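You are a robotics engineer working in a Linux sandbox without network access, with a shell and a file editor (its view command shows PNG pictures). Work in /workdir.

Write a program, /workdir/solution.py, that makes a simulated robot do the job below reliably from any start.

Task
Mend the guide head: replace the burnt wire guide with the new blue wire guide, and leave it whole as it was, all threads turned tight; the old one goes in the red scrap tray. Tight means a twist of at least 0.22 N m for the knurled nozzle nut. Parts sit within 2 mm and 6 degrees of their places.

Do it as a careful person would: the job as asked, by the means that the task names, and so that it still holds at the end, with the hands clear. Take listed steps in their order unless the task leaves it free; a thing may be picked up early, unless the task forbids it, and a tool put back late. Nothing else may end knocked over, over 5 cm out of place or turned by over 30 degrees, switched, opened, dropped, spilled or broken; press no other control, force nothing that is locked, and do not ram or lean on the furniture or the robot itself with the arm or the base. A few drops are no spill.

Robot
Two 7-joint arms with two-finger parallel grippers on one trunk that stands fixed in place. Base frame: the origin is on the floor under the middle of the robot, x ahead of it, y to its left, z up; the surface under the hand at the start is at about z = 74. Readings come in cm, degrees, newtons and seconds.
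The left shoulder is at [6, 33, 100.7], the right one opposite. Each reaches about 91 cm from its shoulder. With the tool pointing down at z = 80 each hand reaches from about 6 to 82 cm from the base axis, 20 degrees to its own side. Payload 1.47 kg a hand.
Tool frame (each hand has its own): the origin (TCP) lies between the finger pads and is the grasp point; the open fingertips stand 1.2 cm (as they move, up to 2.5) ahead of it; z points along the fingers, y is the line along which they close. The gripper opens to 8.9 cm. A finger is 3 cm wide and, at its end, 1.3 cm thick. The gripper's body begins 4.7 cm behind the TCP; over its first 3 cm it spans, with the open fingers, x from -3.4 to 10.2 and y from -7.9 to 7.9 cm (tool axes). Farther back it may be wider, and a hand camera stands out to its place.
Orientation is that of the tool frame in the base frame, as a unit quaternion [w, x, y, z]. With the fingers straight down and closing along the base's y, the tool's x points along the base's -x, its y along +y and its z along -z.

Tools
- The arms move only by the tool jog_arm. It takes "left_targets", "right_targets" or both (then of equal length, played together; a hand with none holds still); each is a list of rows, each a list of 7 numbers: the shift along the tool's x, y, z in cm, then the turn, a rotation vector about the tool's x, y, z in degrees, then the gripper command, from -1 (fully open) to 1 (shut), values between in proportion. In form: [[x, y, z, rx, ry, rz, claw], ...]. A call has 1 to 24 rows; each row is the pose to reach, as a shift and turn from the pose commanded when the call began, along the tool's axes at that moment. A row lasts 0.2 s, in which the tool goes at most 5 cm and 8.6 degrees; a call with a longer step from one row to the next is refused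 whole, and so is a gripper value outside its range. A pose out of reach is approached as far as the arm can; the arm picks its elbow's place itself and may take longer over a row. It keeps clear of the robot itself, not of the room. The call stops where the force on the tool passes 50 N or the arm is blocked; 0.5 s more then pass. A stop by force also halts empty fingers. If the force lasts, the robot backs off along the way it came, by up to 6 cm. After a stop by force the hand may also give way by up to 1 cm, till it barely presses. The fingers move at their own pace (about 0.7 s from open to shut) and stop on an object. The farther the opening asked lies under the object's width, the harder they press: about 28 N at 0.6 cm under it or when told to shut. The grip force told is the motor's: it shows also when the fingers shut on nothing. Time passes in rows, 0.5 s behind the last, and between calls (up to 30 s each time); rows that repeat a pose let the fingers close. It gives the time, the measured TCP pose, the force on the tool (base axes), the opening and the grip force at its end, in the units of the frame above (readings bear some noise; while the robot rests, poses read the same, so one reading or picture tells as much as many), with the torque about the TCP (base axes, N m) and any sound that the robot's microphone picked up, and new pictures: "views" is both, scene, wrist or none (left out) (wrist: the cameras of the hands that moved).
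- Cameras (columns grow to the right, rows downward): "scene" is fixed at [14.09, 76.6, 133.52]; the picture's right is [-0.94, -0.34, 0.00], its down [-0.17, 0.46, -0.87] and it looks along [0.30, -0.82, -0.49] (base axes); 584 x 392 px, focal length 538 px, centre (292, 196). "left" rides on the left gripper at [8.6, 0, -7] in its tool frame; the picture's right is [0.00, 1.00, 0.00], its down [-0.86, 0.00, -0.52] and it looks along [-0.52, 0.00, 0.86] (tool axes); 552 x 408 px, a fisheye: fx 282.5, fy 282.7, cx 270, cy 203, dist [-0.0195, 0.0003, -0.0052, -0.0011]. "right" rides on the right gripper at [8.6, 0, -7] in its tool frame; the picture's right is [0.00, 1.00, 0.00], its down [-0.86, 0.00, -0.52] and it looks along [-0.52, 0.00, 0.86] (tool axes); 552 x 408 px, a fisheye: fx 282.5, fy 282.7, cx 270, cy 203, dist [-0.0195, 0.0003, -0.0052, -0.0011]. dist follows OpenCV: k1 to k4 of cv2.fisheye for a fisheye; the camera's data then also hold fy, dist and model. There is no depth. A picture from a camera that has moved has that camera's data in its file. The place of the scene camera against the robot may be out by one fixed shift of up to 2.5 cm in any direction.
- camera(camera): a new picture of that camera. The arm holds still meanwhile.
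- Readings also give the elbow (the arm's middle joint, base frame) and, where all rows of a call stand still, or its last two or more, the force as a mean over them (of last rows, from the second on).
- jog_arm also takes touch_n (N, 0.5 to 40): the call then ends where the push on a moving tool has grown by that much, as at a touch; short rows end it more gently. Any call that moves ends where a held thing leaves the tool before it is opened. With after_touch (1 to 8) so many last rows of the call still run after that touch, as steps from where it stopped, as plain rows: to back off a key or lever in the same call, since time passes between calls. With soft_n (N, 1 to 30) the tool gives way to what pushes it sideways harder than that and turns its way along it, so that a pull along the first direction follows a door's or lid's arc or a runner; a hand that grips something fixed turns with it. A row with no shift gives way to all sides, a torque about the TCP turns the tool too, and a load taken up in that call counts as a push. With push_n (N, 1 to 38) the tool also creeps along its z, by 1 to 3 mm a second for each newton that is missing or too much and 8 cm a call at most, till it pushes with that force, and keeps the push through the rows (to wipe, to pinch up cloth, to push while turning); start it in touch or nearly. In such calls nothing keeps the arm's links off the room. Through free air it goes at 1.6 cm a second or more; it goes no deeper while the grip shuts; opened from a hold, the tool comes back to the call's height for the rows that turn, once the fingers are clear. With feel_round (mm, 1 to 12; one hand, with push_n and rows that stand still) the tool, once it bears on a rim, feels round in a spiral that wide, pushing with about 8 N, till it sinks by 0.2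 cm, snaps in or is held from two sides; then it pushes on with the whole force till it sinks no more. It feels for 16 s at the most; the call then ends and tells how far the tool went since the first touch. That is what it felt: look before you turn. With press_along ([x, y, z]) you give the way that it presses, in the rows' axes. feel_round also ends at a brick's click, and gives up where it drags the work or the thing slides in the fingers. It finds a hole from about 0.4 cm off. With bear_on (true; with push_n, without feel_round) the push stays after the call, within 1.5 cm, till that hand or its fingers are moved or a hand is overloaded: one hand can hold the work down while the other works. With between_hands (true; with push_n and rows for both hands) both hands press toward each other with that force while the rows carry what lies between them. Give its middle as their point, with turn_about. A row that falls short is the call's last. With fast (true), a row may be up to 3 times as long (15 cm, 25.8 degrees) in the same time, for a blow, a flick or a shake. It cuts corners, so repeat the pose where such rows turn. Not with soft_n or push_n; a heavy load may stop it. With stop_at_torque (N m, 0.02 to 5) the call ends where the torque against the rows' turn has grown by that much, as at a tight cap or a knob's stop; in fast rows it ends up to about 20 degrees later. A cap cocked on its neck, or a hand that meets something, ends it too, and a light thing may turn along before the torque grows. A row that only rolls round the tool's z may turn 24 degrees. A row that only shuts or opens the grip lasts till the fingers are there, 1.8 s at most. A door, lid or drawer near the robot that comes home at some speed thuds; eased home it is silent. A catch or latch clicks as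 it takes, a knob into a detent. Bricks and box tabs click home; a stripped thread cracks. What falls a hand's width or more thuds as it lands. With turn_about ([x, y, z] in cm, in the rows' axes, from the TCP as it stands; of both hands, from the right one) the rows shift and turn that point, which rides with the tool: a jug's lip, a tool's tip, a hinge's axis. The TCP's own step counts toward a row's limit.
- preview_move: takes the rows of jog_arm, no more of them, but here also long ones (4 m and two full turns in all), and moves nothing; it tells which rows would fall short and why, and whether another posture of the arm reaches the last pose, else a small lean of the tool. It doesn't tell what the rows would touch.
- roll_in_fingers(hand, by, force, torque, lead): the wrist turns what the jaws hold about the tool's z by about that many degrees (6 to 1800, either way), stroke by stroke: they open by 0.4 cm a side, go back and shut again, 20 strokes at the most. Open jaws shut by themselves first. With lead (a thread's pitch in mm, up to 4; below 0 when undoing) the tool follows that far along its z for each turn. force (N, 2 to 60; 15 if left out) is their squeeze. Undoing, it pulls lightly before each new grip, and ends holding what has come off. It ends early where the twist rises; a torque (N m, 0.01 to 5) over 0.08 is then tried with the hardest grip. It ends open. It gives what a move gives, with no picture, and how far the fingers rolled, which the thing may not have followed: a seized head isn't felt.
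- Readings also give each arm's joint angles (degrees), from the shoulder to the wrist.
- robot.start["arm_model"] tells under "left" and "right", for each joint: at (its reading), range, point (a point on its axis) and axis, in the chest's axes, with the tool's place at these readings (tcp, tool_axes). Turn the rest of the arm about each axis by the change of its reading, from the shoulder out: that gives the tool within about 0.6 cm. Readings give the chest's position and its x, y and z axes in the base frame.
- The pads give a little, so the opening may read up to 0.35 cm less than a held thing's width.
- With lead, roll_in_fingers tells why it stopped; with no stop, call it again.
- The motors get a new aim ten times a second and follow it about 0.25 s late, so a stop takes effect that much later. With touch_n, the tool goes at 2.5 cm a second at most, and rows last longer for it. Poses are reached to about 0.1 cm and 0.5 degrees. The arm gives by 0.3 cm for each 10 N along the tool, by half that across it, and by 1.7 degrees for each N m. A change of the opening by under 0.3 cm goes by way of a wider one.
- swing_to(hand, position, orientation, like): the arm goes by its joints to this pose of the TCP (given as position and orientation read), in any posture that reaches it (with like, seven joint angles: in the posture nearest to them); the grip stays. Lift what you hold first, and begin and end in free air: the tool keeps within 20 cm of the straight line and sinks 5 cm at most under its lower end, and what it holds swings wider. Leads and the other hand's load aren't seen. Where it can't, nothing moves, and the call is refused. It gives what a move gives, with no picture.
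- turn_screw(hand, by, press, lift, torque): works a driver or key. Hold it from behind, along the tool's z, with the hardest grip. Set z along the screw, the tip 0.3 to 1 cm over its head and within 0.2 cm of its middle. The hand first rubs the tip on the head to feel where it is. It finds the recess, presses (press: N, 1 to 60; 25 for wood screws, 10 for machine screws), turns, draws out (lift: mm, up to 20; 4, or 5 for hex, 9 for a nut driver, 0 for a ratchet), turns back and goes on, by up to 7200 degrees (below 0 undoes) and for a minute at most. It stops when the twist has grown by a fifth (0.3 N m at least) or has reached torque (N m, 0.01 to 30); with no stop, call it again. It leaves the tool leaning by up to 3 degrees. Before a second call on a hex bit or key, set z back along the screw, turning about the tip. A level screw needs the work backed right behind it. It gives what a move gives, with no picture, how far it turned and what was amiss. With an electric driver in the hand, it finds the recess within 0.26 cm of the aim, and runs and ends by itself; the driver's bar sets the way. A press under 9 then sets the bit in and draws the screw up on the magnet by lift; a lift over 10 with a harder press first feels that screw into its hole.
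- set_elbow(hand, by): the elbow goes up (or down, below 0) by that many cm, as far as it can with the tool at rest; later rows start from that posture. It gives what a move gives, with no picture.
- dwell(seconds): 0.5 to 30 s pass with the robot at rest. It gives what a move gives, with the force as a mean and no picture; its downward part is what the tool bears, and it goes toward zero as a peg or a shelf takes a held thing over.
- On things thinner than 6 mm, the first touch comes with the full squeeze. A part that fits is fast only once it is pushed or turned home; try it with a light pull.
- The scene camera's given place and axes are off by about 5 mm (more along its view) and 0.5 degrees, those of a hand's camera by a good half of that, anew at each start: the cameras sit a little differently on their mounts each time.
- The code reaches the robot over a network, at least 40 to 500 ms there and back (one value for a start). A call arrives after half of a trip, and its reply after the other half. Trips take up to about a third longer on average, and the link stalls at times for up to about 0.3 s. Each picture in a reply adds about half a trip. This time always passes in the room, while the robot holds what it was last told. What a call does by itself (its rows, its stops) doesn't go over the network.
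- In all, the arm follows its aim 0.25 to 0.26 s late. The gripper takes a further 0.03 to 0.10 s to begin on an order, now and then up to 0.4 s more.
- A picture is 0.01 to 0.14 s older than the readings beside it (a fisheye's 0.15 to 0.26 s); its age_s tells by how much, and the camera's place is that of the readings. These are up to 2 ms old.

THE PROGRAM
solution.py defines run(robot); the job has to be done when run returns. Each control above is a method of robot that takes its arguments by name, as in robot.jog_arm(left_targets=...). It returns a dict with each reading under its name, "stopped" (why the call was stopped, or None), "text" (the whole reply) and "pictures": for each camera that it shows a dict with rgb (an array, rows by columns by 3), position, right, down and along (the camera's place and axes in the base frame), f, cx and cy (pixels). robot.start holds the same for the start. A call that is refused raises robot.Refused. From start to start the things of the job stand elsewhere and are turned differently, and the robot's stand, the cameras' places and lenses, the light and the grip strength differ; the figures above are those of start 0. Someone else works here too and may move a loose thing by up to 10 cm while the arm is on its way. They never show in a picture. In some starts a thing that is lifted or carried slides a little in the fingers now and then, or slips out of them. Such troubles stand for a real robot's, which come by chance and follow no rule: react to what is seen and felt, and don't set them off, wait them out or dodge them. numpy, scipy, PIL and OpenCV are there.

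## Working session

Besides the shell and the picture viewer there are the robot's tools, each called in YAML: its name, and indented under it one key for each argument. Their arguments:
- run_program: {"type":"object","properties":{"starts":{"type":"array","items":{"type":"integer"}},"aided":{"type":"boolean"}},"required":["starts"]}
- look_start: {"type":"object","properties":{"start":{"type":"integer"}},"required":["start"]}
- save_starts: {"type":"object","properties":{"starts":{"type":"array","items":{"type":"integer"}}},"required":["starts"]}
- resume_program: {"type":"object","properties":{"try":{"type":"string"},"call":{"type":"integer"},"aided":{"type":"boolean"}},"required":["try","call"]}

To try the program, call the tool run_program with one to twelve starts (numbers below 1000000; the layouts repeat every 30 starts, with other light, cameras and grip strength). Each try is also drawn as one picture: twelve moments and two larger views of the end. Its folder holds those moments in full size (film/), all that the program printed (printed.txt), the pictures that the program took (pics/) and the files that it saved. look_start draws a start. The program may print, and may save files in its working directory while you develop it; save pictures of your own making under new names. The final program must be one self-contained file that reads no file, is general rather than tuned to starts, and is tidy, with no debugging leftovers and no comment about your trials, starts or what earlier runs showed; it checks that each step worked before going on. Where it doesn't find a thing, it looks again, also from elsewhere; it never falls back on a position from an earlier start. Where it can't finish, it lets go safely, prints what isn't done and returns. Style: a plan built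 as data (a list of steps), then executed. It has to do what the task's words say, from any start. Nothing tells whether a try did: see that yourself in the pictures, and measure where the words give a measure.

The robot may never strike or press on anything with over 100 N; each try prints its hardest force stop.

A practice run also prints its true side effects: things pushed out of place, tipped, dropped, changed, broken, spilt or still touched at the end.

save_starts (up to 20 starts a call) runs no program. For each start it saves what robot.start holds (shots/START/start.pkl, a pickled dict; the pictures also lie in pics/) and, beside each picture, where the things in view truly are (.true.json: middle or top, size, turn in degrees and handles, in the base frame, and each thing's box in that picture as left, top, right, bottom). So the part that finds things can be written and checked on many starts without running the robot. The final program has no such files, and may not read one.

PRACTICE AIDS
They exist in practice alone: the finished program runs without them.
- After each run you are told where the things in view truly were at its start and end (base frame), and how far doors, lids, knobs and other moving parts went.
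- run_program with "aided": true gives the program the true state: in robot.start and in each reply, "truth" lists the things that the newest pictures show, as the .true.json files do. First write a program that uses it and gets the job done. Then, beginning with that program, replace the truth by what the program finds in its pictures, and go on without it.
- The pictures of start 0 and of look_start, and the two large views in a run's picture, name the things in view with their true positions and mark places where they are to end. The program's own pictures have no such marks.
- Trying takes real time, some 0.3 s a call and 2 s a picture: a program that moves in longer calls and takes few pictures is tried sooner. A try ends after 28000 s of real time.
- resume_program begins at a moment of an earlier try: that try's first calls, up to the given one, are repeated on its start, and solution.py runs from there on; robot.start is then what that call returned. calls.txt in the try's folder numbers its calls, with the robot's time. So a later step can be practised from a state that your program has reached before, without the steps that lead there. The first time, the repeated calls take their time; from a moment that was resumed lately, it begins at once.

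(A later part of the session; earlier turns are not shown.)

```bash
sed -i 's/^from functools import cached_property/from functools import cached_property, lru_cache/' src/1_data.py
cat > src/5_job.py <<'E'


TIGHT_TORQUE = 0.36
STROKE = 240
SEEN = 0.17


@dataclass
class Hold:
    """A part in the fingers: its pose in the tool frame and the opening that frees it."""
    part: Part
    local: Pose
    opening: float

    def pose(self, position, axes):
        return Pose(position + axes @ self.local.foot, axes @ self.local.axis)

    def points(self, stance):
        return surface_points(self.part, self.pose(stance.position, stance.axes))


class Job:
    """The steps of PLAN, and what is known about the scene while they run."""

    def __init__(self, robot):
        self.arms = [Arm(robot, "right"), Arm(robot, "left")]
        self.arm = self.arms[0]
        self.board_z = 75.0
        self.head = self.tray = self.ground = self.hold = None
        self.stack = [OLD_GUIDE, RING, NOZZLE, NUT]
        self.loose = {}
        self.views = []

    # What is where

    def pose(self, part):
        """The part's pose; it is searched for if that is not known."""
        if part not in self.stack and part not in self.loose:
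            self.locate(part)
        return self.head.seat(part) if part in self.stack else self.loose[part]

    def forget(self, part):
        self.loose.pop(part, None)
        if part in self.stack:
            self.stack.remove(part)

    def obstacles(self, without=None):
        poses = {**{part: self.head.seat(part) for part in self.stack}, **self.loose}
        poses.pop(without, None)
        return Obstacles(self.ground, self.head, self.tray, poses)

    def look_from(self, place, twist, height=24.0, pitch=0.0):
        """Takes a picture from high over `place`."""
        arm, z = self.arm, self.board_z + height
        if arm.position[2] < z - 1:
            self.rise(z)
        arm.move(arm.within_reach(arm.over(np.r_[place[:2], z], twist, pitch)), tolerance=None)
        return arm.look()

    def look_round(self, place):
        twists = sorted((45, 130, 215, 300), reverse=bool(self.arm.twist(self.arm.stance) > 180))
        return [self.look_from(place, twist) for twist in twists]

    def find_head(self, guess):
        """Looks for the head round `guess`, then all over the bench."""
        for place in [guess] + [np.array([x, y, self.board_z]) for x in (38, 58) for y in (0, -25, 25)]:
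            quality, head = spot_head(self.look_from(place, 45), np.r_[place[:2], self.board_z], 22)
            if quality > 0.45:
                return head
        raise Trouble("the guide head is not in sight")

    def track_head(self, view):
        """Follows a small shift of the head."""
        head, _, agreeing = adjust_head(self.head, [view], self.arm.mount, HEAD_MARKS, False)
        if agreeing < 4:
            raise Trouble("the head is not where it was")
        if np.linalg.norm(head.foot - self.head.foot) > 0.07:
            self.head = head

    def survey(self):
        """Looks at everything afresh."""
        head = self.find_head(self.head.foot)
        views = self.look_round(head.foot)
        self.head, _, agreeing = adjust_head(head, views, self.arm.mount, HEAD_MARKS, False)
        if agreeing < 10:
            raise Trouble("the head cannot be made out")
        self.map_ground(views)

    def map_ground(self, views):
        self.views = views
        self.tray = find_tray(views, self.head.foot)
        for part, pose in list(self.loose.items()):
            if max(score(part, pose, [view], blur=1)[0] for view in views) < SEEN:
                self.forget(part)
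        self.ground = Ground(views, self.head, self.tray, self.loose)

    def lookouts(self):
        """Places to search from: over the head, then in rings round it."""
        yield self.head.foot
        for radius in (16, 30):
            for angle in (90, 270, 0, 180):
                yield self.head.point(radius * heading(angle) * (0.6, 1, 1))

    def locate(self, part):
        """Searches for a part by colour and shape, and makes sure of its pose from nearby."""
        if not self.views:
            self.survey()
        for number, lookout in enumerate(self.lookouts()):
            views = self.look_round(lookout) if number else self.views
            guesses = [free_fit(part, place, self.clearest(part, place, views), 40, 2)
                       for place in likely_places(part, views, self.obstacles(), 8)]
            for quality, guess in sorted(guesses, key=lambda fit: -fit[0])[:2]:
                if quality < 0.6 * SEEN:
                    break
                middle = guess.at(part.height / 2)
                near_views = self.look_closely(middle)
                quality, pose = free_fit(part, middle, self.clearest(part, middle, near_views), 20, 8)
                if quality > SEEN:
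                    self.record(part, pose)
                    self.ground = Ground(self.views + near_views, self.head, self.tray, self.loose)
                    return
        raise Trouble(f"the {part.name} is not in sight")

    @staticmethod
    def clearest(part, place, views):
        """The three views that show most of the part's colour at `place`."""
        patch = level_grid(place, part.radius, 0.2)
        return sorted(views, key=lambda view: -view.sample(view.likeness(part.colour), patch).mean())[:3]

    def look_closely(self, place):
        """Pictures of `place` from a hand's breadth above it, from three sides."""
        arm, views = self.arm, []
        for twist in sorted((50, 170, 290), reverse=bool(arm.twist(arm.stance) > 180)):
            stance = arm.within_reach(arm.over(place + 9 * UP, twist))
            self.travel(stance.shifted(max(1.5 - self.obstacles().hand_gap(stance, arm.opening, 1.5), 0) * UP),
                        tolerance=None)
            views.append(arm.look())
        return views

    def record(self, part, pose):
        """Notes a part's pose, set right if it sits in the head or stands on level ground."""
        level = self.ground.level[self.ground.cells(pose.foot)]
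        if pose.tilt < 5 and np.linalg.norm(pose.foot - self.head.seat(part).foot) < 0.25:
            self.stack.append(part)
        elif pose.tilt < 10 and abs(pose.foot[2] - level) < 0.15 + 0.02 * part.height + 0.1:
            self.loose[part] = Pose(np.r_[pose.at(part.height / 2)[:2], level], UP)
        else:
            self.loose[part] = pose

    def sight(self, part, pose, view, reach):
        """The pose in which `view` shows a part that should be near `pose`."""
        quality, seen = slide_fit(part, pose, [view], LEVEL, reach)
        if quality < SEEN:
            self.forget(part)
            raise Trouble(f"the {part.name} is not where it was")
        return seen

    def check_seat(self, part, view):
        seat = self.head.seat(part)
        if np.linalg.norm(self.sight(part, seat, view, 0.8).foot - seat.foot) > 0.25:
            self.forget(part)
            raise Trouble(f"the {part.name} does not sit in its place")

    # Moving, taking and putting

    def rise(self, z):
        """Goes straight up, gently at first."""
        arm = self.arm
        start = arm.stance
        if z - start.position[2] > 0.5 and arm.feel_to(start.at_height(min(z, start.position[2] + 2.5)), 0.3, 7):
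            raise Trouble("something holds the hand down")
        arm.move(arm.within_reach(start.at_height(z)) if z > self.board_z + 20 else start.at_height(z),
                 tolerance=None)

    def travel(self, goal, tolerance=0.3):
        """Goes up as far as the way needs, across, and gently down to `goal`."""
        arm, obstacles = self.arm, self.obstacles()
        start, goal = arm.stance, arm.unwound(goal)
        if np.linalg.norm((goal.position - start.position)[:2]) > 0.5 or np.abs(goal.axes - start.axes).max() > 0.1:
            z = max(start.position[2], goal.position[2])
            for share in np.linspace(0, 1, 40):
                stance = start.toward(goal, share).at_height(z)
                lowest = hand_points(arm.opening)[0] @ stance.axes.T + stance.position
                if self.hold:
                    lowest = np.vstack([lowest, self.hold.points(stance)])
                z -= min(0, obstacles.hand_gap(stance, arm.opening, 1.0) - 1.0, obstacles.gap(lowest, 1.0) - 1.3,
                         lowest[:, 2].min() - self.board_z - 3.8)
            self.rise(z)
            arm.move(goal.at_height(z), tolerance=None)
        if arm.feel_to(goal, 0.5):
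            raise Trouble("the hand touched something on its way down")
        if tolerance:
            arm.move(goal, tolerance)

    def take(self, part, grasp):
        """Grips a part, looking again from just above it and once more before the fingers shut."""
        arm, pose = self.arm, self.pose(part)
        self.views = []
        arm.set_opening(grasp.opening)
        self.travel(grasp.stance.shifted(5 * UP))
        view = arm.look()
        if part in self.stack:
            self.track_head(view)
        seen = self.sight(part, pose, view, 1.5)
        if np.linalg.norm(seen.foot - pose.foot) > 0.7:
            self.forget(part)
            raise Trouble(f"the {part.name} has moved")
        stance = grasp.stance.shifted(seen.foot - pose.foot)
        arm.move(stance.shifted(5 * UP), tolerance=0.1)
        if arm.feel_to(stance, 0.25):
            if arm.position[2] - stance.position[2] > 0.3:
                self.forget(part)
                raise Trouble(f"the fingers touched something beside the {part.name}")
            stance = stance.at_height(arm.position[2] + 0.12)
        pose, seen = seen, self.sight(part, seen, arm.look(), 0.6)
        arm.move(stance.shifted(seen.foot - pose.foot), tolerance=0.05)
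        try:
            arm.grip(min(grasp.width, part.width), grasp.width)
        except Trouble:
            self.forget(part)
            raise
        _, seen = slide_fit(part, seen, [arm.look()], LEVEL, 0.2)
        self.forget(part)
        self.hold = Hold(part, Pose((seen.foot - arm.position) @ arm.axes, seen.axis @ arm.axes), grasp.opening)

    def best_grasp(self, part):
        pose = self.pose(part)
        options = grasps(part, pose, self.arm, self.obstacles(without=part))
        if not options:
            self.forget(part)
            raise Trouble(f"the fingers cannot get at the {part.name}")
        return options[0]

    def held_pose(self, view):
        """The pose of the held part, allowing for a slide down the fingers."""
        arm, hold = self.arm, self.hold
        expected = hold.pose(arm.position, arm.axes)
        _, pose = slide_fit(hold.part, Pose(expected.foot - 0.3 * UP, expected.axis), [view], [UP], 0.5)
        hold.local.foot = (pose.foot - arm.position) @ arm.axes
        return pose

    def put_stances(self, place, pitches, obstacles):
        """Stances that rest the held part on `place`, the best first."""
        arm, hold, found = self.arm, self.hold, []
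        for pitch in pitches:
            for yaw in arm.yaw_for(place, 50) + np.arange(0, 360, 15):
                stance = Stance(np.zeros(3), yaw, pitch)
                middle = hold.pose(stance.position, stance.axes).at(hold.part.height / 2)
                lowest = min(hold.points(stance)[:, 2].min(), (hand_points(hold.opening)[0] @ stance.axes[2]).min() - 0.1)
                stance = stance.shifted(place - (middle[0], middle[1], lowest))
                if arm.reaches(stance) and arm.stretch(stance.shifted(8 * UP)) < 71.5:
                    room = obstacles.room(stance, hold.opening)
                    turn = abs(arm.twist(stance) - arm.twist(arm.stance))
                    found += [(turn / 200 + abs(pitch) / 20 - 2 * room, stance)] if room >= 0.5 else []
        return [stance for _, stance in sorted(found, key=lambda entry: entry[0])]

    def put(self, stance, play):
        """Lowers the held part till it bears, within `play` of `stance`, and lets go."""
        arm, hold = self.arm, self.hold
        self.travel(stance.shifted((play + 0.3) * UP))
        if not arm.feel_to(stance.shifted(-play * UP), 0.12, 3):
            raise Trouble(f"the {hold.part.name} found nothing to stand on")
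        self.release()
        self.rise(arm.position[2] + 4)
        return hold.pose(stance.position, stance.axes)

    def release(self):
        self.arm.set_opening(self.hold.opening)
        self.hold, self.views = None, []

    def park(self, pitch, upright=True):
        """Sets the held part down on a free place; lying, it is laid so that it can be stood up."""
        arm, hold, obstacles = self.arm, self.hold, self.obstacles()
        for place in islice(obstacles.free_places(arm, self.head), 25):
            for stance in self.put_stances(place, [pitch], obstacles):
                pose = hold.pose(stance.position, stance.axes)
                following = upright or grasps(hold.part, pose, arm, obstacles)
                if upright or following and following[0].leaves_upright and following[0].cost < 6:
                    self.put(stance, 1.0)
                    if upright and pitch == 0 and pose.tilt < 3:
                        self.loose[hold.part] = Pose(np.r_[pose.foot[:2], place[2]], UP)
                    return
        raise Trouble(f"there is no free place for the {hold.part.name}")

    def take_upright(self, part):
        """Grips a part from straight above; one that lies or stands badly is first stood on a free place."""
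        for _ in range(5):
            grasp, pose = self.best_grasp(part), self.pose(part)
            level = self.ground.level[self.ground.cells(pose.foot)]
            ready = pose.tilt == 0 and grasp.stance.pitch == 0 and (part in self.stack or pose.foot[2] == level)
            self.take(part, grasp)
            if ready:
                return
            self.park(grasp.put_pitch, grasp.leaves_upright)
        raise Trouble(f"the {part.name} cannot be stood up")

    def stroke_ends(self):
        """The yaws between which the wrist turns the nut, the lower one first."""
        return sorted(self.arm.yaw_for(self.head.foot, twist) for twist in (50, 50 + STROKE))

    def regrip_nut(self, yaw, z):
        """Lets go of the nut, turns the hand to `yaw` and grips it again."""
        arm = self.arm
        arm.set_opening(NUT.width + 1.2)
        arm.roll(arm.stance.yaw - yaw, 20)
        arm.move(Stance(np.r_[self.head.foot[:2], z], yaw), tolerance=0.04)
        arm.grip(NUT.width, NUT.width)

    def nut_grip_z(self):
        return self.head.seat(NUT).foot[2] + NUT.grip_height + fingertip_reach(NUT.width)

    def take_nut(self):
        """Grips the nut where it sits on the head."""
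        if NUT not in self.stack:
            self.stack.append(NUT)
        stance = self.arm.over(np.r_[self.head.foot[:2], self.nut_grip_z()])
        self.take(NUT, Grasp(stance, NUT.width + 1.6, NUT.width, 0, True, 0))

    def torque(self):
        """The twist that the hand puts on the nut."""
        return abs(self.arm.read("torque")[2])

    # The steps

    def prepare(self):
        """Picks the arm, finds the head, measures the camera's mount on it and finds the rest."""
        centre = np.array([45.0, 0.0, self.board_z])
        board = np.vstack([centre] + [board_points(arm.first_view, centre) for arm in self.arms])

        def covered(arm):
            distances = np.linalg.norm((board - arm.shoulder)[:, :2], axis=1)
            return np.mean((distances > 32) & (distances < 70))

        for arm, other in sorted((self.arms, self.arms[::-1]), key=lambda pair: -covered(pair[0])):
            other.rest()
            self.arm = arm
            head = self.find_head(board.mean(axis=0))
            if arm.reaches(arm.over(head.foot + 15 * UP)):
                break
        else:
            raise Trouble("the head is out of reach")
        views = self.look_round(head.foot)
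        near_views = [self.look_from(head.foot, twist, 18.5, pitch) for twist, pitch in ((190, -20), (110, 0), (45, 20))]
        self.head, arm.mount, agreeing = adjust_head(head, views + near_views, arm.mount, HEAD_MARKS + [ORIFICE], True)
        if agreeing < 25:
            raise Trouble("the head cannot be made out")
        self.board_z = self.head.foot[2]
        arm.board_colour = views[0].balance()
        for view in views:
            view.board_colour = arm.board_colour
        self.map_ground(views)
        self.pose(NEW_GUIDE)

    def unscrew(self, nut):
        """Turns the nut until a light pull lifts it; it stays in the fingers."""
        arm = self.arm
        self.take_nut()
        for stroke in range(10):
            self.regrip_nut(self.stroke_ends()[0], self.nut_grip_z() + 0.1 * min(stroke, 4))
            if arm.roll(-STROKE, 15, THREAD_PITCH):
                raise Trouble("the nut does not turn")
            if stroke >= 4 and not arm.feel_to(arm.stance.shifted(0.7 * UP), 0.1):
                self.hold.local.foot[:2] = 0
                return
        raise Trouble("the nut does not come off")

    def set_aside(self, part):
        """Takes a part off the head and stands it on the board."""
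        if self.hold:
            return self.park(0)
        if np.linalg.norm((self.pose(part).foot - self.head.foot)[:2]) < 12:
            grasp = self.best_grasp(part)
            self.take(part, grasp)
            self.park(grasp.put_pitch, grasp.leaves_upright)

    def scrap(self, part):
        """Lays the part on the floor of the red tray."""
        arm = self.arm
        self.take(part, self.best_grasp(part))
        for _ in range(3):
            if not self.tray:
                raise Trouble("the red tray is not in sight")
            stances = self.put_stances(self.tray[0] + 0.2 * UP, range(-45, 31, 5), self.obstacles())
            if not stances:
                raise Trouble("the red tray is out of reach")
            self.travel(stances[0].shifted(9 * UP))
            before, self.tray = self.tray, find_tray([arm.look()], self.head.foot)
            if self.tray and np.linalg.norm(self.tray[0] - before[0]) < 1.2:
                break
        else:
            raise Trouble("the red tray does not stay in place")
        pose = self.put(stances[0], 1.5)
        inside = level_grid(pose.at(part.height / 2), 2.5, 0.2)
        view = arm.look()
        if view.sample(view.likeness("red"), inside).mean() < 0.2:
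            raise Trouble(f"the {part.name} is not in the tray")

    def fit(self, part):
        """Puts a part into the head, down to its seat."""
        arm = self.arm
        self.pose(part)
        if part in self.stack:
            return
        self.take_upright(part)
        hold = self.hold
        yaw = self.stroke_ends()[1] if part is NUT else arm.yaw_for(self.head.foot, 50)

        def over_seat(height):
            axes = Stance(self.head.foot, yaw).axes
            return Stance(self.head.seat(part).foot + height * UP - axes @ hold.local.foot, yaw)

        top = max([HEAD_BLOCKS[-1][2]] + [below.seat_height + below.height for below in self.stack])
        self.travel(arm.within_reach(over_seat(top - part.seat_height + 2.5).shifted(3.5 * heading(yaw))))
        view = arm.look()
        self.track_head(view)
        for below in self.stack[-1:]:
            try:
                self.check_seat(below, view)
            except Trouble as trouble:
                raise Trouble(str(trouble), ("fit", below))
        self.held_pose(view)
        self.travel(over_seat(top - part.seat_height + 0.8), tolerance=0.05)
        self.held_pose(arm.look())
        if not arm.feel_to(over_seat(part.entry_depth + 0.25), 0.15):
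            arm.move(over_seat(part.entry_depth + 0.25), tolerance=0.025)
            arm.feel_to(over_seat(-0.4), 0.1)
        depth = self.head.seat(part).foot[2] + (0.65 if part is NUT else 0.2)
        if self.held_pose(arm.look()).foot[2] > depth:
            arm.jog(np.zeros((2, 6)), push_n=8, feel_round=3)
            if self.held_pose(arm.look()).foot[2] > depth:
                raise Trouble(f"the {part.name} does not go in")
        if part is not NUT:
            self.release()
            self.stack.append(part)
            self.rise(arm.position[2] + 4)
            self.check_seat(part, arm.look())

    def tighten(self, nut):
        """Runs the nut down, brings it to torque in small steps and checks how it sits."""
        arm = self.arm
        if not self.hold:
            self.take_nut()
        for stroke in range(12):
            self.regrip_nut(self.stroke_ends()[1], self.nut_grip_z() + 0.1 * max(4 - stroke, 0))
            if not arm.roll(STROKE, 15, THREAD_PITCH, stop_at_torque=0.12):
                continue
            torques = []
            while len(torques) < 20 and min(torques[-2:], default=0) < TIGHT_TORQUE:
                arm.jog([[0, 0, 0, 0, 0, 1.5]] * 3)
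                torques.append(self.torque())
            if min(torques[-2:]) >= TIGHT_TORQUE:
                break
        else:
            raise Trouble("the nut does not get tight")
        self.release()
        self.stack.append(nut)
        self.rise(arm.position[2] + 6)
        view = arm.look()
        self.track_head(view)
        self.check_seat(nut, view)
        print(f"The nut is tight at {torques[-1]:.2f} N m.")

    # After trouble, and at the end

    def recover(self):
        """Sets down what the hand still holds, and has the scene looked at afresh."""
        arm = self.arm
        if self.hold and not arm.held_width:
            self.hold = None
        if self.hold:
            try:
                self.park(arm.stance.pitch)
            except Trouble:
                if self.hold and arm.held_width:
                    arm.feel_to(arm.stance.at_height(self.board_z), 0.3, 3)
                    self.release()
                self.hold = None
        self.rise(arm.position[2] + 3)
        if self.ground:
            self.survey()

    def withdraw(self):
        self.rise(max(self.arm.position[2], self.board_z + 26))
        self.arm.set_opening(FULL_OPENING)


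def describe(step):
    return " ".join([step[0].replace("_", " ")] + [part.name for part in step[1:]])


def run(robot):
    job = Job(robot)
    index, troubles, unsettled = 0, 0, False
    while index < len(PLAN) and troubles < 10:
        action, *parts = PLAN[index]
        try:
            if unsettled:
                job.recover()
                unsettled = False
            getattr(job, action)(*parts)
            index += 1
        except (Trouble, robot.Refused) as trouble:
            print(f"{describe(PLAN[index])}: {trouble}")
            troubles, unsettled = troubles + 1, True
            if getattr(trouble, "redo", None):
                index = PLAN.index(trouble.redo)
    for last_step in [job.recover] * bool(job.hold) + [job.withdraw]:
        try:
            last_step()
        except (Trouble, robot.Refused) as trouble:
            print(f"withdraw: {trouble}")
    if index < len(PLAN):
        print("Not done:", "; ".join(describe(step) for step in PLAN[index:]))
    else:
        print("Done: the new guide is in the head and the burnt one in the tray.")
E
sed -i 's/^from functools import cached_property, lru_cache/&\nfrom itertools import islice/' src/1_data.py
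cat > dev/harness.py <<'E'


# ---- development harness ----
import pickle, traceback, time, builtins
_OUT=open('out.txt','w')
def log(*a):
    _OUT.write(' '.join(np.array2string(x,precision=2,suppress_small=True) if isinstance(x,np.ndarray) else (f'{x:.2f}' if isinstance(x,(float,np.floating)) else str(x)) for x in a)+'\n'); _OUT.flush()
def print(*a): log('>>',*a); builtins.print(*a)
_KEYS={'knurled':NUT,'jet':NOZZLE,'retaining':RING,'burnt':OLD_GUIDE,'blue':NEW_GUIDE}
class _Proxy:
    def __init__(s,r): s.r=r; s.start=r.start; s.Refused=r.Refused; s.calls=[]; s.truth={}; s.hook=None; s.note(r.start)
    def note(s,rep):
        for t in rep.get('truth') or []:
            if 'centre' in t and not any(x in t['name'] for x in('case','board','leaf')): s.truth[t['name'].split()[0]]=t
    def __getattr__(s,n):
        def f(**k):
            if s.hook and n=='jog_arm': s.hook(k)
            rep=getattr(s.r,n)(**k); s.note(rep); c=dict(rep)
            c['pictures']={m:{**{a:b for a,b in P.items() if a!='rgb'},'png':cv2.imencode('.png',P['rgb'])[1]} for m,P in (rep.get('pictures') or {}).items()}
            s.calls.append((n,k,c))
            if rep.get('stopped') and 'limit' in rep['stopped']: log('   FORCE STOP',len(s.calls),rep['stopped'])
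            if 'out of reach' in rep.get('text',''): log('   short',len(s.calls),[l for l in rep['text'].split('\n') if 'out of reach' in l][0][-90:])
            return rep
        return f
def _truth(part):
    t=_P.truth.get([k for k in _KEYS if _KEYS[k] is part][0]); return (np.array(t['centre']),t['tilt']) if t else (np.zeros(3),None)
def _wrap(cls,name,before=None,after=None):
    g=getattr(cls,name) if cls else globals()[name]
    def f(*a,**k):
        if before: before(*a,**k)
        t=time.time(); r=g(*a,**k)
        if after: after(r,time.time()-t,*a,**k)
        return r
    setattr(cls,name,f) if cls else globals().__setitem__(name,f)
for _n in {s[0] for s in PLAN}|{'recover','survey','locate'}:
    _wrap(Job,_n,lambda j,*p,_n=_n: log(f'[{len(_P.calls)}] t',j.arm.reading['time_s'],_n,*[x.name for x in p]))
def _cmp(part,pose):
    c,t=_truth(part); m=pose.at(part.height/2); return ('at',m,'tilt',round(pose.tilt))+(('err',m-c,'true tilt',t) if t is not None else ())
_wrap(None,'slide_fit',after=lambda r,dt,part,pose,views,d,reach: log(f'    [{len(_P.calls)}] slide',part.name.split()[-1],len(d),reach,'q',r[0],'moved',r[1].foot-pose.foot,*_cmp(part,r[1])[4:]))
_wrap(None,'free_fit',after=lambda r,dt,part,mid,views,sp,keep: log(f'    [{len(_P.calls)}] free',sp,'q',r[0],*_cmp(part,r[1]),'dt',dt))
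_wrap(None,'adjust_head',after=lambda r,dt,head,views,mount,marks,cal: log(f'    [{len(_P.calls)}] head',r[0].foot,float(r[0].yaw),'moved',r[0].foot-head.foot,'n',r[2],*((r[1]-mount,) if cal else ())))
_wrap(None,'spot_head',after=lambda r,dt,*a: log('    spot',r[0],r[1].foot,r[1].yaw))
_wrap(None,'find_tray',after=lambda r,dt,*a: log('    tray',*(r or [None]),_P.truth.get('red',{}).get('centre')))
_wrap(Job,'take',lambda j,part,g: log(f'  [{len(_P.calls)}] take',j.arm.side,g.stance.position,'twist',j.arm.twist(g.stance),'pitch',g.stance.pitch,'put',float(g.put_pitch),g.leaves_upright,'open',g.opening,'cost',float(g.cost)),lambda r,dt,j,*a: log('    hold',j.hold.local.foot,'w',j.arm.held_width))
_wrap(Job,'put',lambda j,st,play: log(f'  [{len(_P.calls)}] put',st.position,'twist',j.arm.twist(st),'pitch',float(st.pitch)))
_wrap(Job,'held_pose',after=lambda r,dt,j,v: log('      held vs seat',r.foot-j.head.seat(j.hold.part).foot,'F',j.arm.read('contact_force')))
_wrap(Job,'torque',after=lambda r,dt,j: log('      torque',r))
_wrap(Arm,'jog',lambda a,rows,views='none',**k: 'feel_round' in k and log('      FEEL ROUND'))
_run=run
def setup(): pass
def run(robot):
    global _P
    _P=_Proxy(robot); setup()
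    try: _run(_P)
    except Exception:
        log(traceback.format_exc()); builtins.print('EXC',traceback.format_exc()[-400:])
    finally:
        pickle.dump((robot.start,_P.calls),open('calls.pkl','wb'))
E
src/build.sh dev/harness.py && python3 -c "
import pickle,numpy as np
from mend import *
class R: pass
for s in range(30):
    r=R(); r.start=pickle.load(open(f'shots/{s}/start.pkl','rb')); j=Job(r); c=np.array([45.,0,75])
    B=[board_points(a.first_view,c) for a in j.arms]; b=np.vstack(B)
    cov=[np.mean((d>32)&(d<70)).round(2) for d in [np.linalg.norm((b-a.shoulder)[:,:2],axis=1) for a in j.arms]]
    print(s,[len(x)//4 for x in B],b.mean(0).round(0)[:2],[float(x) for x in cov],[a.board_colour.round(2).tolist() for a in j.arms],[round(a.stance.yaw) for a in j.arms])
"
```

```text
0 [1220, 1222] [36. 14.] [0.78, 0.72] [[4.510000228881836, -0.1899999976158142, 0.15000000596046448], [4.590000152587891, -0.1899999976158142, 0.1599999964237213]] [0, 0]
1 [1155, 855] [39. 11.] [0.85, 0.77] [[4.650000095367432, -0.15000000596046448, 0.10999999940395355], [4.630000114440918, -0.1599999964237213, 0.10999999940395355]] [0, 0]
2 [1078, 946] [40.  6.] [0.95, 0.82] [[4.650000095367432, -0.09000000357627869, 0.07999999821186066], [4.900000095367432, -0.10000000149011612, 0.10000000149011612]] [0, 0]
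3 [1165, 942] [66. -2.] [0.5, 0.55] [[4.690000057220459, -0.17000000178813934, 0.07999999821186066], [4.610000133514404, -0.10999999940395355, 0.03999999910593033]] [0, 0]
4 [1262, 1254] [42.  9.] [0.82, 0.86] [[4.400000095367432, -0.1899999976158142, 0.1599999964237213], [4.429999828338623, -0.20999999344348907, 0.17000000178813934]] [0, 0]
5 [1221, 1218] [37. 10.] [0.84, 0.76] [[4.269999980926514, -0.20000000298023224, 0.11999999731779099], [4.420000076293945, -0.18000000715255737, 0.10999999940395355]] [0, 0]
6 [1195, 1160] [42.  5.] [0.87, 0.87] [[4.489999771118164, -0.12999999523162842, 0.07999999821186066], [4.519999980926514, -0.10999999940395355, 0.029999999329447746]] [0, 0]
7 [1192, 1078] [47. 16.] [0.59, 0.91] [[4.75, -0.10999999940395355, 0.07000000029802322], [4.659999847412109, -0.10000000149011612, 0.05999999865889549]] [0, 0]
8 [1196, 1128] [37. 10.] [0.83, 0.75] [[4.429999828338623, -0.17000000178813934, 0.14000000059604645], [4.449999809265137, -0.11999999731779099, 0.10999999940395355]] [0, 0]
9 [1285, 1086] [37.  9.] [0.83, 0.79] [[4.610000133514404, -0.20000000298023224, 0.20000000298023224], [4.610000133514404, -0.18000000715255737, 0.1899999976158142]] [0, 0]
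10 [1152, 1140] [38. 10.] [0.87, 0.75] [[4.579999923706055, -0.18000000715255737, 0.11999999731779099], [4.679999828338623, -0.1599999964237213, 0.10000000149011612]] [0, 0]
11 [1016, 1155] [38. 12.] [0.85, 0.74] [[4.579999923706055, -0.17000000178813934, 0.11999999731779099], [4.46999979019165, -0.17000000178813934, 0.11999999731779099]] [0, 0]
12 [1197, 1185] [36. 16.] [0.75, 0.7] [[4.630000114440918, -0.07999999821186066, 0.03999999910593033], [4.690000057220459, -0.15000000596046448, 0.07999999821186066]] [0, 0]
13 [1050, 924] [40.  6.] [0.95, 0.82] [[4.480000019073486, -0.10000000149011612, 0.09000000357627869], [4.510000228881836, -0.14000000059604645, 0.10999999940395355]] [0, 0]
14 [1199, 1231] [42. 10.] [0.82, 0.85] [[4.519999980926514, -0.14000000059604645, 0.12999999523162842], [4.480000019073486, -0.18000000715255737, 0.15000000596046448]] [0, 0]
15 [1179, 1128] [38. 10.] [0.84, 0.75] [[4.559999942779541, -0.17000000178813934, 0.09000000357627869], [4.5, -0.15000000596046448, 0.10000000149011612]] [0, 0]
16 [1086, 1174] [43. 16.] [0.68, 0.79] [[4.510000228881836, -0.14000000059604645, 0.12999999523162842], [4.510000228881836, -0.15000000596046448, 0.14000000059604645]] [0, 360]
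17 [1159, 983] [38. -1.] [0.82, 0.89] [[4.579999923706055, -0.20000000298023224, 0.1599999964237213], [4.610000133514404, -0.17000000178813934, 0.1599999964237213]] [0, 0]
18 [1163, 1139] [36. 18.] [0.67, 0.68] [[4.619999885559082, -0.18000000715255737, 0.09000000357627869], [4.579999923706055, -0.20000000298023224, 0.15000000596046448]] [0, 360]
19 [1177, 1112] [43.  6.] [0.87, 0.88] [[4.489999771118164, -0.11999999731779099, 0.10000000149011612], [4.559999942779541, -0.15000000596046448, 0.09000000357627869]] [0, 0]
20 [1080, 1120] [57. 11.] [0.51, 0.89] [[4.53000020980835, -0.11999999731779099, 0.03999999910593033], [4.440000057220459, -0.10999999940395355, 0.05999999865889549]] [0, 0]
21 [1195, 1232] [42. 20.] [0.59, 0.78] [[4.570000171661377, -0.12999999523162842, 0.05000000074505806], [4.510000228881836, -0.17000000178813934, 0.03999999910593033]] [0, 0]
22 [1123, 1137] [42.  5.] [0.86, 0.89] [[4.440000057220459, -0.11999999731779099, 0.09000000357627869], [4.5, -0.18000000715255737, 0.10000000149011612]] [0, 0]
23 [1175, 1140] [42. 11.] [0.8, 0.85] [[4.449999809265137, -0.15000000596046448, 0.12999999523162842], [4.619999885559082, -0.1599999964237213, 0.12999999523162842]] [0, 0]
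24 [1115, 894] [56. 13.] [0.46, 0.93] [[4.670000076293945, -0.17000000178813934, 0.11999999731779099], [4.760000228881836, -0.1599999964237213, 0.10999999940395355]] [0, 0]
25 [1079, 1081] [36. 22.] [0.62, 0.64] [[4.579999923706055, -0.17000000178813934, 0.1599999964237213], [4.809999942779541, -0.17000000178813934, 0.1599999964237213]] [0, 0]
26 [1233, 1247] [36.  4.] [0.86, 0.81] [[4.710000038146973, -0.1599999964237213, 0.18000000715255737], [4.829999923706055, -0.15000000596046448, 0.1599999964237213]] [0, 0]
27 [1210, 1231] [41. -0.] [0.87, 0.93] [[4.369999885559082, -0.20000000298023224, 0.15000000596046448], [4.380000114440918, -0.17000000178813934, 0.14000000059604645]] [0, 0]
28 [1140, 972] [39. -1.] [0.87, 0.88] [[4.510000228881836, -0.1899999976158142, 0.15000000596046448], [4.429999828338623, -0.1599999964237213, 0.11999999731779099]] [0, 0]
29 [1070, 1063] [44. 21.] [0.56, 0.78] [[4.619999885559082, -0.12999999523162842, 0.11999999731779099], [4.550000190734863, -0.11999999731779099, 0.12999999523162842]] [0, 360]
```

run_program:
  starts: [1]
  aided: true

```text
start 1: the program ran to its end; ended at 866 s after 437 calls; force stops 0; side effects: none; picture: runs/016_start1/film.png
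truly, at the start (base frame, cm): blue wire guide middle [51.5, -5.4, 76.4], turned 108.0 degrees; jet nozzle middle [33.0, 8.0, 85.3], turned -90.0 degrees; knurled nozzle nut middle [33.0, 8.0, 83.3], turned -90.0 degrees; red scrap tray top [34.2, -5.9, 75.4], turned 75.0 degrees; guide head middle [33.0, 8.0, 78.9], turned -90.0 degrees; red scrap tray middle [34.2, -5.9, 76.2], turned 75.0 degrees; guide kit board middle [37.0, 8.0, 75.4], turned -90.0 degrees; guide head leaflet middle [69.7, 17.8, 87.3], turned -97.0 degrees; red parts case middle [43.0, -40.5, 74.8], turned 7.0 degrees; blue parts case middle [29.0, -41.0, 74.8], turned -8.0 degrees
truly, at the end (base frame, cm): blue wire guide middle [33.0, 8.0, 82.8], turned 117.0 degrees; jet nozzle middle [33.0, 8.0, 85.3], turned -90.0 degrees; knurled nozzle nut middle [33.0, 8.0, 83.3], turned 152.0 degrees; burnt wire guide middle [34.2, -5.9, 76.8], turned -104.0 degrees; red scrap tray top [34.2, -5.9, 75.4], turned 75.0 degrees; guide head middle [33.0, 8.0, 78.9], turned -90.0 degrees; guide kit board middle [37.0, 8.0, 75.4], turned -90.0 degrees; red scrap tray middle [34.2, -5.9, 76.2], turned 75.0 degrees; guide head leaflet middle [69.7, 17.8, 87.3], turned -97.0 degrees
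fit nozzle nut: the nozzle nut is not where it was
The nut is tight at 0.38 N m.
Done: the new guide is in the head and the burnt one in the tray.
```

```bash
cd /workdir && d=$(ls -d runs/*_start1 | tail -1); cut -c1-170 $d/out.txt | head -150
```

```text
[0] t 0.00 prepare
    spot 0.80 [33.2   7.83 75.  ] 0
    [17] head [33.01  8.02 75.03] -0.05 moved [-0.19  0.19  0.03] n 54 [ 0.11 -0.08 -0.43 -0.21 -0.14  0.13]
    tray [34.32 -5.96 75.03] 75.96 [34.2, -5.9, 76.2]
[17] t 33.90 locate blue wire guide
    [17] free 40 q 0.28 at [51.53 -5.4  76.45] tilt 1 err [0.03 0.   0.05] true tilt 0 dt 3.58
    [17] free 40 q 0.10 at [ 27.63 -37.33  76.25] tilt 152 err [-23.87 -31.93  -0.15] true tilt 0 dt 3.17
    [17] free 40 q 0.28 at [51.52 -5.39 76.47] tilt 0 err [0.02 0.01 0.07] true tilt 0 dt 3.05
    [17] free 40 q 0.09 at [31.44  2.04 78.45] tilt 80 err [-20.06   7.44   2.05] true tilt 0 dt 3.25
    [17] free 40 q 0.11 at [ 27.72 -35.33  77.42] tilt 157 err [-23.78 -29.93   1.02] true tilt 0 dt 3.13
    [17] free 40 q 0.10 at [ 27.99 -37.52  76.2 ] tilt 157 err [-23.51 -32.12  -0.2 ] true tilt 0 dt 3.19
    [17] free 40 q 0.18 at [ 32.01 -36.36  77.32] tilt 150 err [-19.49 -30.96   0.92] true tilt 0 dt 3.23
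    [17] free 40 q 0.15 at [ 31.63 -34.91  77.98] tilt 150 err [-19.87 -29.51   1.58] true tilt 0 dt 3.16
    [30] free 20 q 0.40 at [51.52 -5.37 76.47] tilt 0 err [0.02 0.03 0.07] true tilt 0 dt 6.63
[30] t 92.60 unscrew nozzle nut
  [30] take right [33.01  8.02 84.72] twist 50.00 pitch 0.00 put 0.00 True open 6.10 cost 0.00
    [37] head [33.02  8.02 75.03] 0.03 moved [ 0.01 -0.    0.  ] n 6
    [37] slide nut 2 1.50 q 0.37 moved [-0.02  0.    0.  ] err [-0.01  0.02 -0.04] true tilt 0
    [40] slide nut 2 0.60 q 0.27 moved [-0.03 -0.02  0.  ] err [-0.04  0.01 -0.04] true tilt 0
    [44] slide nut 2 0.20 q 0.21 moved [ 0.   -0.06  0.  ] err [-0.04 -0.05 -0.04] true tilt 0
    hold [ 0.02 -0.04  2.65] w 4.58
[92] t 206.90 set_aside nozzle nut
  [92] put [44.51  8.02 77.68] twist 230.00 pitch 0.00
[103] t 232.30 set_aside jet nozzle
  [103] take right [33.01  8.02 86.93] twist 50.00 pitch 0 put 0.00 True open 4.00 cost -3.00
    [111] head [32.99  7.99 75.03] -0.03 moved [-0.02 -0.03  0.  ] n 8
    [111] slide nozzle 2 1.50 q 0.54 moved [-0.05  0.07  0.  ] err [-0.05 -0.01  0.03] true tilt 0
    [114] slide nozzle 2 0.60 q 0.42 moved [0.03 0.03 0.  ] err [-0.02  0.02  0.03] true tilt 0
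    [119] slide nozzle 2 0.20 q 0.31 moved [0.   0.03 0.  ] err [-0.02  0.05  0.03] true tilt 0
    hold [0.05 0.01 2.99] w 2.41
  [119] put [33.03 20.99 78.03] twist 109.96 pitch 0.00
[128] t 284.40 set_aside retaining ring
  [128] take right [33.01  8.02 85.51] twist 50.00 pitch 0 put 0.00 True open 4.80 cost -2.00
    [135] head [32.98  8.01 75.03] 0.02 moved [-0.03 -0.01  0.  ] n 8
    [135] slide ring 2 1.50 q 0.49 moved [-0.09 -0.02  0.  ] err [-0.08  0.01  0.08] true tilt 0
    [138] slide ring 2 0.60 q 0.42 moved [0.07 0.02 0.  ] err [-0.01  0.02  0.08] true tilt 0
    [146] slide ring 2 0.20 q 0.38 moved [-0.03  0.06  0.  ] err [-0.04 -0.02 -0.02] true tilt 0
    hold [-0.04  0.02  2.6 ] w 3.27
  [146] put [43.96 17.02 77.64] twist 80.03 pitch 0.00
[155] t 335.50 scrap burnt wire guide
  [155] take right [33.01  8.02 85.82] twist 50.00 pitch 0 put 0.00 True open 2.90 cost -3.00
    [162] head [32.97  8.01 75.03] 0.04 moved [-0.03 -0.01  0.  ] n 8
    [162] slide guide 2 1.50 q 0.47 moved [-0.07  0.02  0.  ] err [-0.06 -0.06  0.08] true tilt 0
    [166] slide guide 2 0.60 q 0.33 moved [0.09 0.02 0.  ] err [ 0.02 -0.05  0.08] true tilt 0
    [174] slide guide 2 0.20 q 0.16 moved [ 0.08 -0.13  0.  ] err [ 0.1  -0.08 -0.02] true tilt 0
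    hold [-0.06 -0.09  4.43] w 1.29
    tray [35.   -6.08 75.03] 75.26 [34.2, -5.9, 76.2]
  [180] put [34.28 -5.87 79.66] twist 50.15 pitch 0.00
[187] t 388.30 fit blue wire guide
  [187] take right [51.52 -5.37 79.42] twist 35.00 pitch 0 put 0.00 True open 2.90 cost -2.96
    [193] slide guide 2 1.50 q 0.42 moved [-0.03  0.01  0.  ] err [-0.01  0.04  0.08] true tilt 0
    [196] slide guide 2 0.60 q 0.45 moved [ 0.02 -0.01  0.  ] err [0.01 0.03 0.08] true tilt 0
    [204] slide guide 2 0.20 q 0.28 moved [ 0.05 -0.04  0.  ] err [ 0.05 -0.02 -0.02] true tilt 1
    hold [-0.1  -0.01  4.42] w 1.30
    [210] head [33.02  8.02 75.03] 0.06 moved [0.01 0.   0.  ] n 8
    [210] slide guide 1 0.50 q 0.21 moved [0.   0.   0.28] err [ 0.09  0.03 -0.03] true tilt 1
      held vs seat [3.48 0.3  3.89] F [ 0.1  0.2 -0.9]
    [219] slide guide 1 0.50 q 0.30 moved [0.   0.   0.31] err [ 0.09 -0.    0.03] true tilt 1
      held vs seat [ 0.07 -0.02  2.15] F [ 0.2 -0.2 -0.9]
    [226] slide guide 1 0.50 q 0.23 moved [0.  0.  0.3] err [ 0.02 -0.03 -0.04] true tilt 0
      held vs seat [ 0.01  0.06 -0.02] F [ 0.1 -0.7 -0.1]
    [230] slide guide 2 0.80 q 0.34 moved [-0.02  0.05  0.  ] err [-0.01 -0.02  0.08] true tilt 0
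[230] t 454.60 fit retaining ring
  [230] take right [44.01 17.02 77.71] twist 80.00 pitch 0 put 0.00 True open 4.80 cost -2.92
    [236] slide ring 2 1.50 q 0.67 moved [0.02 0.05 0.  ] err [ 0.02 -0.04  0.08] true tilt 0
    [239] slide ring 2 0.60 q 0.56 moved [ 0.05 -0.03  0.  ] err [ 0.07 -0.07  0.08] true tilt 0
    [243] slide ring 2 0.20 q 0.51 moved [-0.02  0.    0.  ] err [ 0.05 -0.07 -0.02] true tilt 0
    hold [ 0.01 -0.    2.68] w 3.27
    [249] head [32.99  8.02 75.03] -0.02 moved [-0.02  0.    0.  ] n 8
    [249] slide guide 2 0.80 q 0.40 moved [-0.05  0.03  0.  ] err [-0.05 -0.05  0.08] true tilt 0
    [249] slide ring 1 0.50 q 0.47 moved [0.  0.  0.3] err [0.02 0.01 0.07] true tilt 0
      held vs seat [3.41 0.39 4.09] F [ 0.2  0.2 -0.1]
    [254] slide ring 1 0.50 q 0.48 moved [0.  0.  0.3] err [0.04 0.05 0.07] true tilt 0
      held vs seat [0.03 0.03 2.29] F [ 0.4 -0.1  0.1]
    [260] slide ring 1 0.50 q 0.37 moved [0.   0.   0.25] err [ 0.08 -0.02 -0.09] true tilt 0
      held vs seat [-0.03 -0.04 -0.06] F [ 0.  -0.4 -0.2]
    [264] slide ring 2 0.80 q 0.53 moved [-0.12 -0.02  0.  ] err [-0.01  0.01  0.08] true tilt 0
[264] t 510.80 fit jet nozzle
  [264] take right [33.   21.02 78.03] twist 110.00 pitch 0 put 0.00 True open 4.00 cost -2.85
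    [270] slide nozzle 2 1.50 q 0.60 moved [-0.02  0.    0.  ] err [-0.01  0.02  0.03] true tilt 0
    [273] slide nozzle 2 0.60 q 0.50 moved [-0.02  0.    0.  ] err [-0.03  0.02  0.03] true tilt 0
    [279] slide nozzle 2 0.20 q 0.24 moved [0.02 0.03 0.  ] err [-0.01 -0.05  0.03] true tilt 1
    hold [0.02 0.02 2.95] w 2.39
    [285] head [33.    8.01 75.03] 0.01 moved [-0.   -0.01  0.  ] n 8
    [285] slide ring 2 0.80 q 0.47 moved [-0.1  -0.03  0.  ] err [ 0.01 -0.01  0.08] true tilt 0
    [285] slide nozzle 1 0.50 q 0.28 moved [0.  0.  0.3] err [0.04 0.04 0.04] true tilt 0
      held vs seat [3.53 0.43 2.81] F [-0.4 -0.4  0.3]
    [294] slide nozzle 1 0.50 q 0.28 moved [0.  0.  0.3] err [0.08 0.05 0.02] true tilt 0
      held vs seat [-0.04  0.04  1.29] F [0.8 0.4 0. ]
    [302] slide nozzle 1 0.50 q 0.28 moved [0.   0.   0.31] err [-0.03  0.04  0.02] true tilt 0
      held vs seat [ 0.07  0.03 -0.  ] F [-0.2 -0.2  0.6]
    [306] slide nozzle 2 0.80 q 0.51 moved [ 0.07 -0.04  0.  ] err [-0.02 -0.02  0.03] true tilt 0
[306] t 574.90 fit nozzle nut
  [306] take right [44.51  8.02 77.72] twist 230.00 pitch 0 put 0.00 True open 6.10 cost -2.55
    [313] slide nut 2 1.50 q 0.03 moved [-1.53 -1.22  0.  ] err [-4.72  8.1  -0.04] true tilt 0
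>> fit nozzle nut: the nozzle nut is not where it was
[313] t 595.50 recover
[315] t 599.30 survey
    spot 0.81 [33.01  7.92 75.03] -2
    [328] head [33.01  8.04 75.03] 0.01 moved [0.   0.12 0.  ] n 32
    tray [34.26 -5.94 75.03] 75.38 [34.2, -5.9, 76.2]
[328] t 626.00 fit nozzle nut
[328] t 626.00 locate nozzle nut
    [328] free 40 q 0.48 at [47.76 -1.35 76.29] tilt 2 err [ 0.06 -0.05 -0.01] true tilt 0 dt 4.92
    [328] free 40 q 0.47 at [47.7  -1.3  76.42] tilt 2 err [ 0.   -0.    0.12] true tilt 0 dt 4.27
    [328] free 40 q 0.48 at [47.76 -1.34 76.3 ] tilt 2 err [ 0.06 -0.04  0.  ] true tilt 0 dt 4.22
    [328] free 40 q 0.45 at [47.9  -1.44 76.05] tilt 3 err [ 0.2  -0.14 -0.25] true tilt 0 dt 4.24
    [328] free 40 q 0.48 at [47.74 -1.32 76.35] tilt 1 err [ 0.04 -0.02  0.05] true tilt 0 dt 4.26
    [328] free 40 q 0.21 at [34.73  0.48 76.2 ] tilt 93 err [-12.97   1.78  -0.1 ] true tilt 0 dt 4.41
    [328] free 40 q 0.25 at [47.38 -0.95 77.07] tilt 6 err [-0.32  0.35  0.77] true tilt 0 dt 4.34
    [328] free 40 q 0.26 at [48.5  -1.93 75.12] tilt 7 err [ 0.8  -0.63 -1.18] true tilt 0 dt 4.18
    [342] free 20 q 0.42 at [47.72 -1.33 76.34] tilt 1 err [ 0.02 -0.03  0.04] true tilt 0 dt 9.26
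  [342] take right [47.72 -1.33 77.72] twist 320.00 pitch 0 put 0.00 True open 6.10 cost -1.32
    [349] slide nut 2 1.50 q 0.43 moved [0.05 0.03 0.  ] err [ 0.07  0.   -0.04] true tilt 0
    [352] slide nut 2 0.60 q 0.33 moved [ 0.02 -0.01  0.  ] err [ 0.08 -0.01 -0.04] true tilt 0
    [360] slide nut 2 0.20 q 0.29 moved [-0.06 -0.03  0.  ] err [ 0.02  0.06 -0.04] true tilt 0
    hold [-0.03  0.04  2.69] w 4.55
    [367] head [33.02  8.02 75.03] -0.01 moved [ 0.01 -0.02  0.  ] n 8
    [367] slide nozzle 2 0.80 q 0.57 moved [ 0.07 -0.04  0.  ] err [-0.02 -0.    0.03] true tilt 0
    [367] slide nut 1 0.50 q 0.31 moved [0.  0.  0.3] err [ 0.08  0.01 -0.05] true tilt 0
      held vs seat [3.47 0.36 7.19] F [ 0.1  0.1 -1.3]
    [372] slide nut 1 0.50 q 0.32 moved [0.   0.   0.31] err [-0.01  0.03 -0.02] true tilt 0
      held vs seat [-0.02 -0.    5.53] F [ 0.2  1.2 -0.6]
    [380] slide nut 1 0.50 q 0.26 moved [0.   0.   0.27] err [ 0.02  0.08 -0.04] true tilt 0
      held vs seat [0.02 0.05 0.41] F [0.  1.6 0.3]
[380] t 775.40 tighten nozzle nut
      torque 0.12
      torque 0.15
      torque 0.39
      torque 0.23
      torque 0.28
      torque 0.50
      torque 0.38
    [434] head [33.01  8.02 75.03] -0.10 moved [-0.   -0.03  0.  ] n 6
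    [434] slide nut 2 0.80 q 0.37 moved [ 0.   -0.02  0.  ] err [ 0.01  0.03 -0.04] true tilt 0
>> The nut is tight at 0.38 N m.
>> Done: the new guide is in the head and the burnt one in the tray.
```

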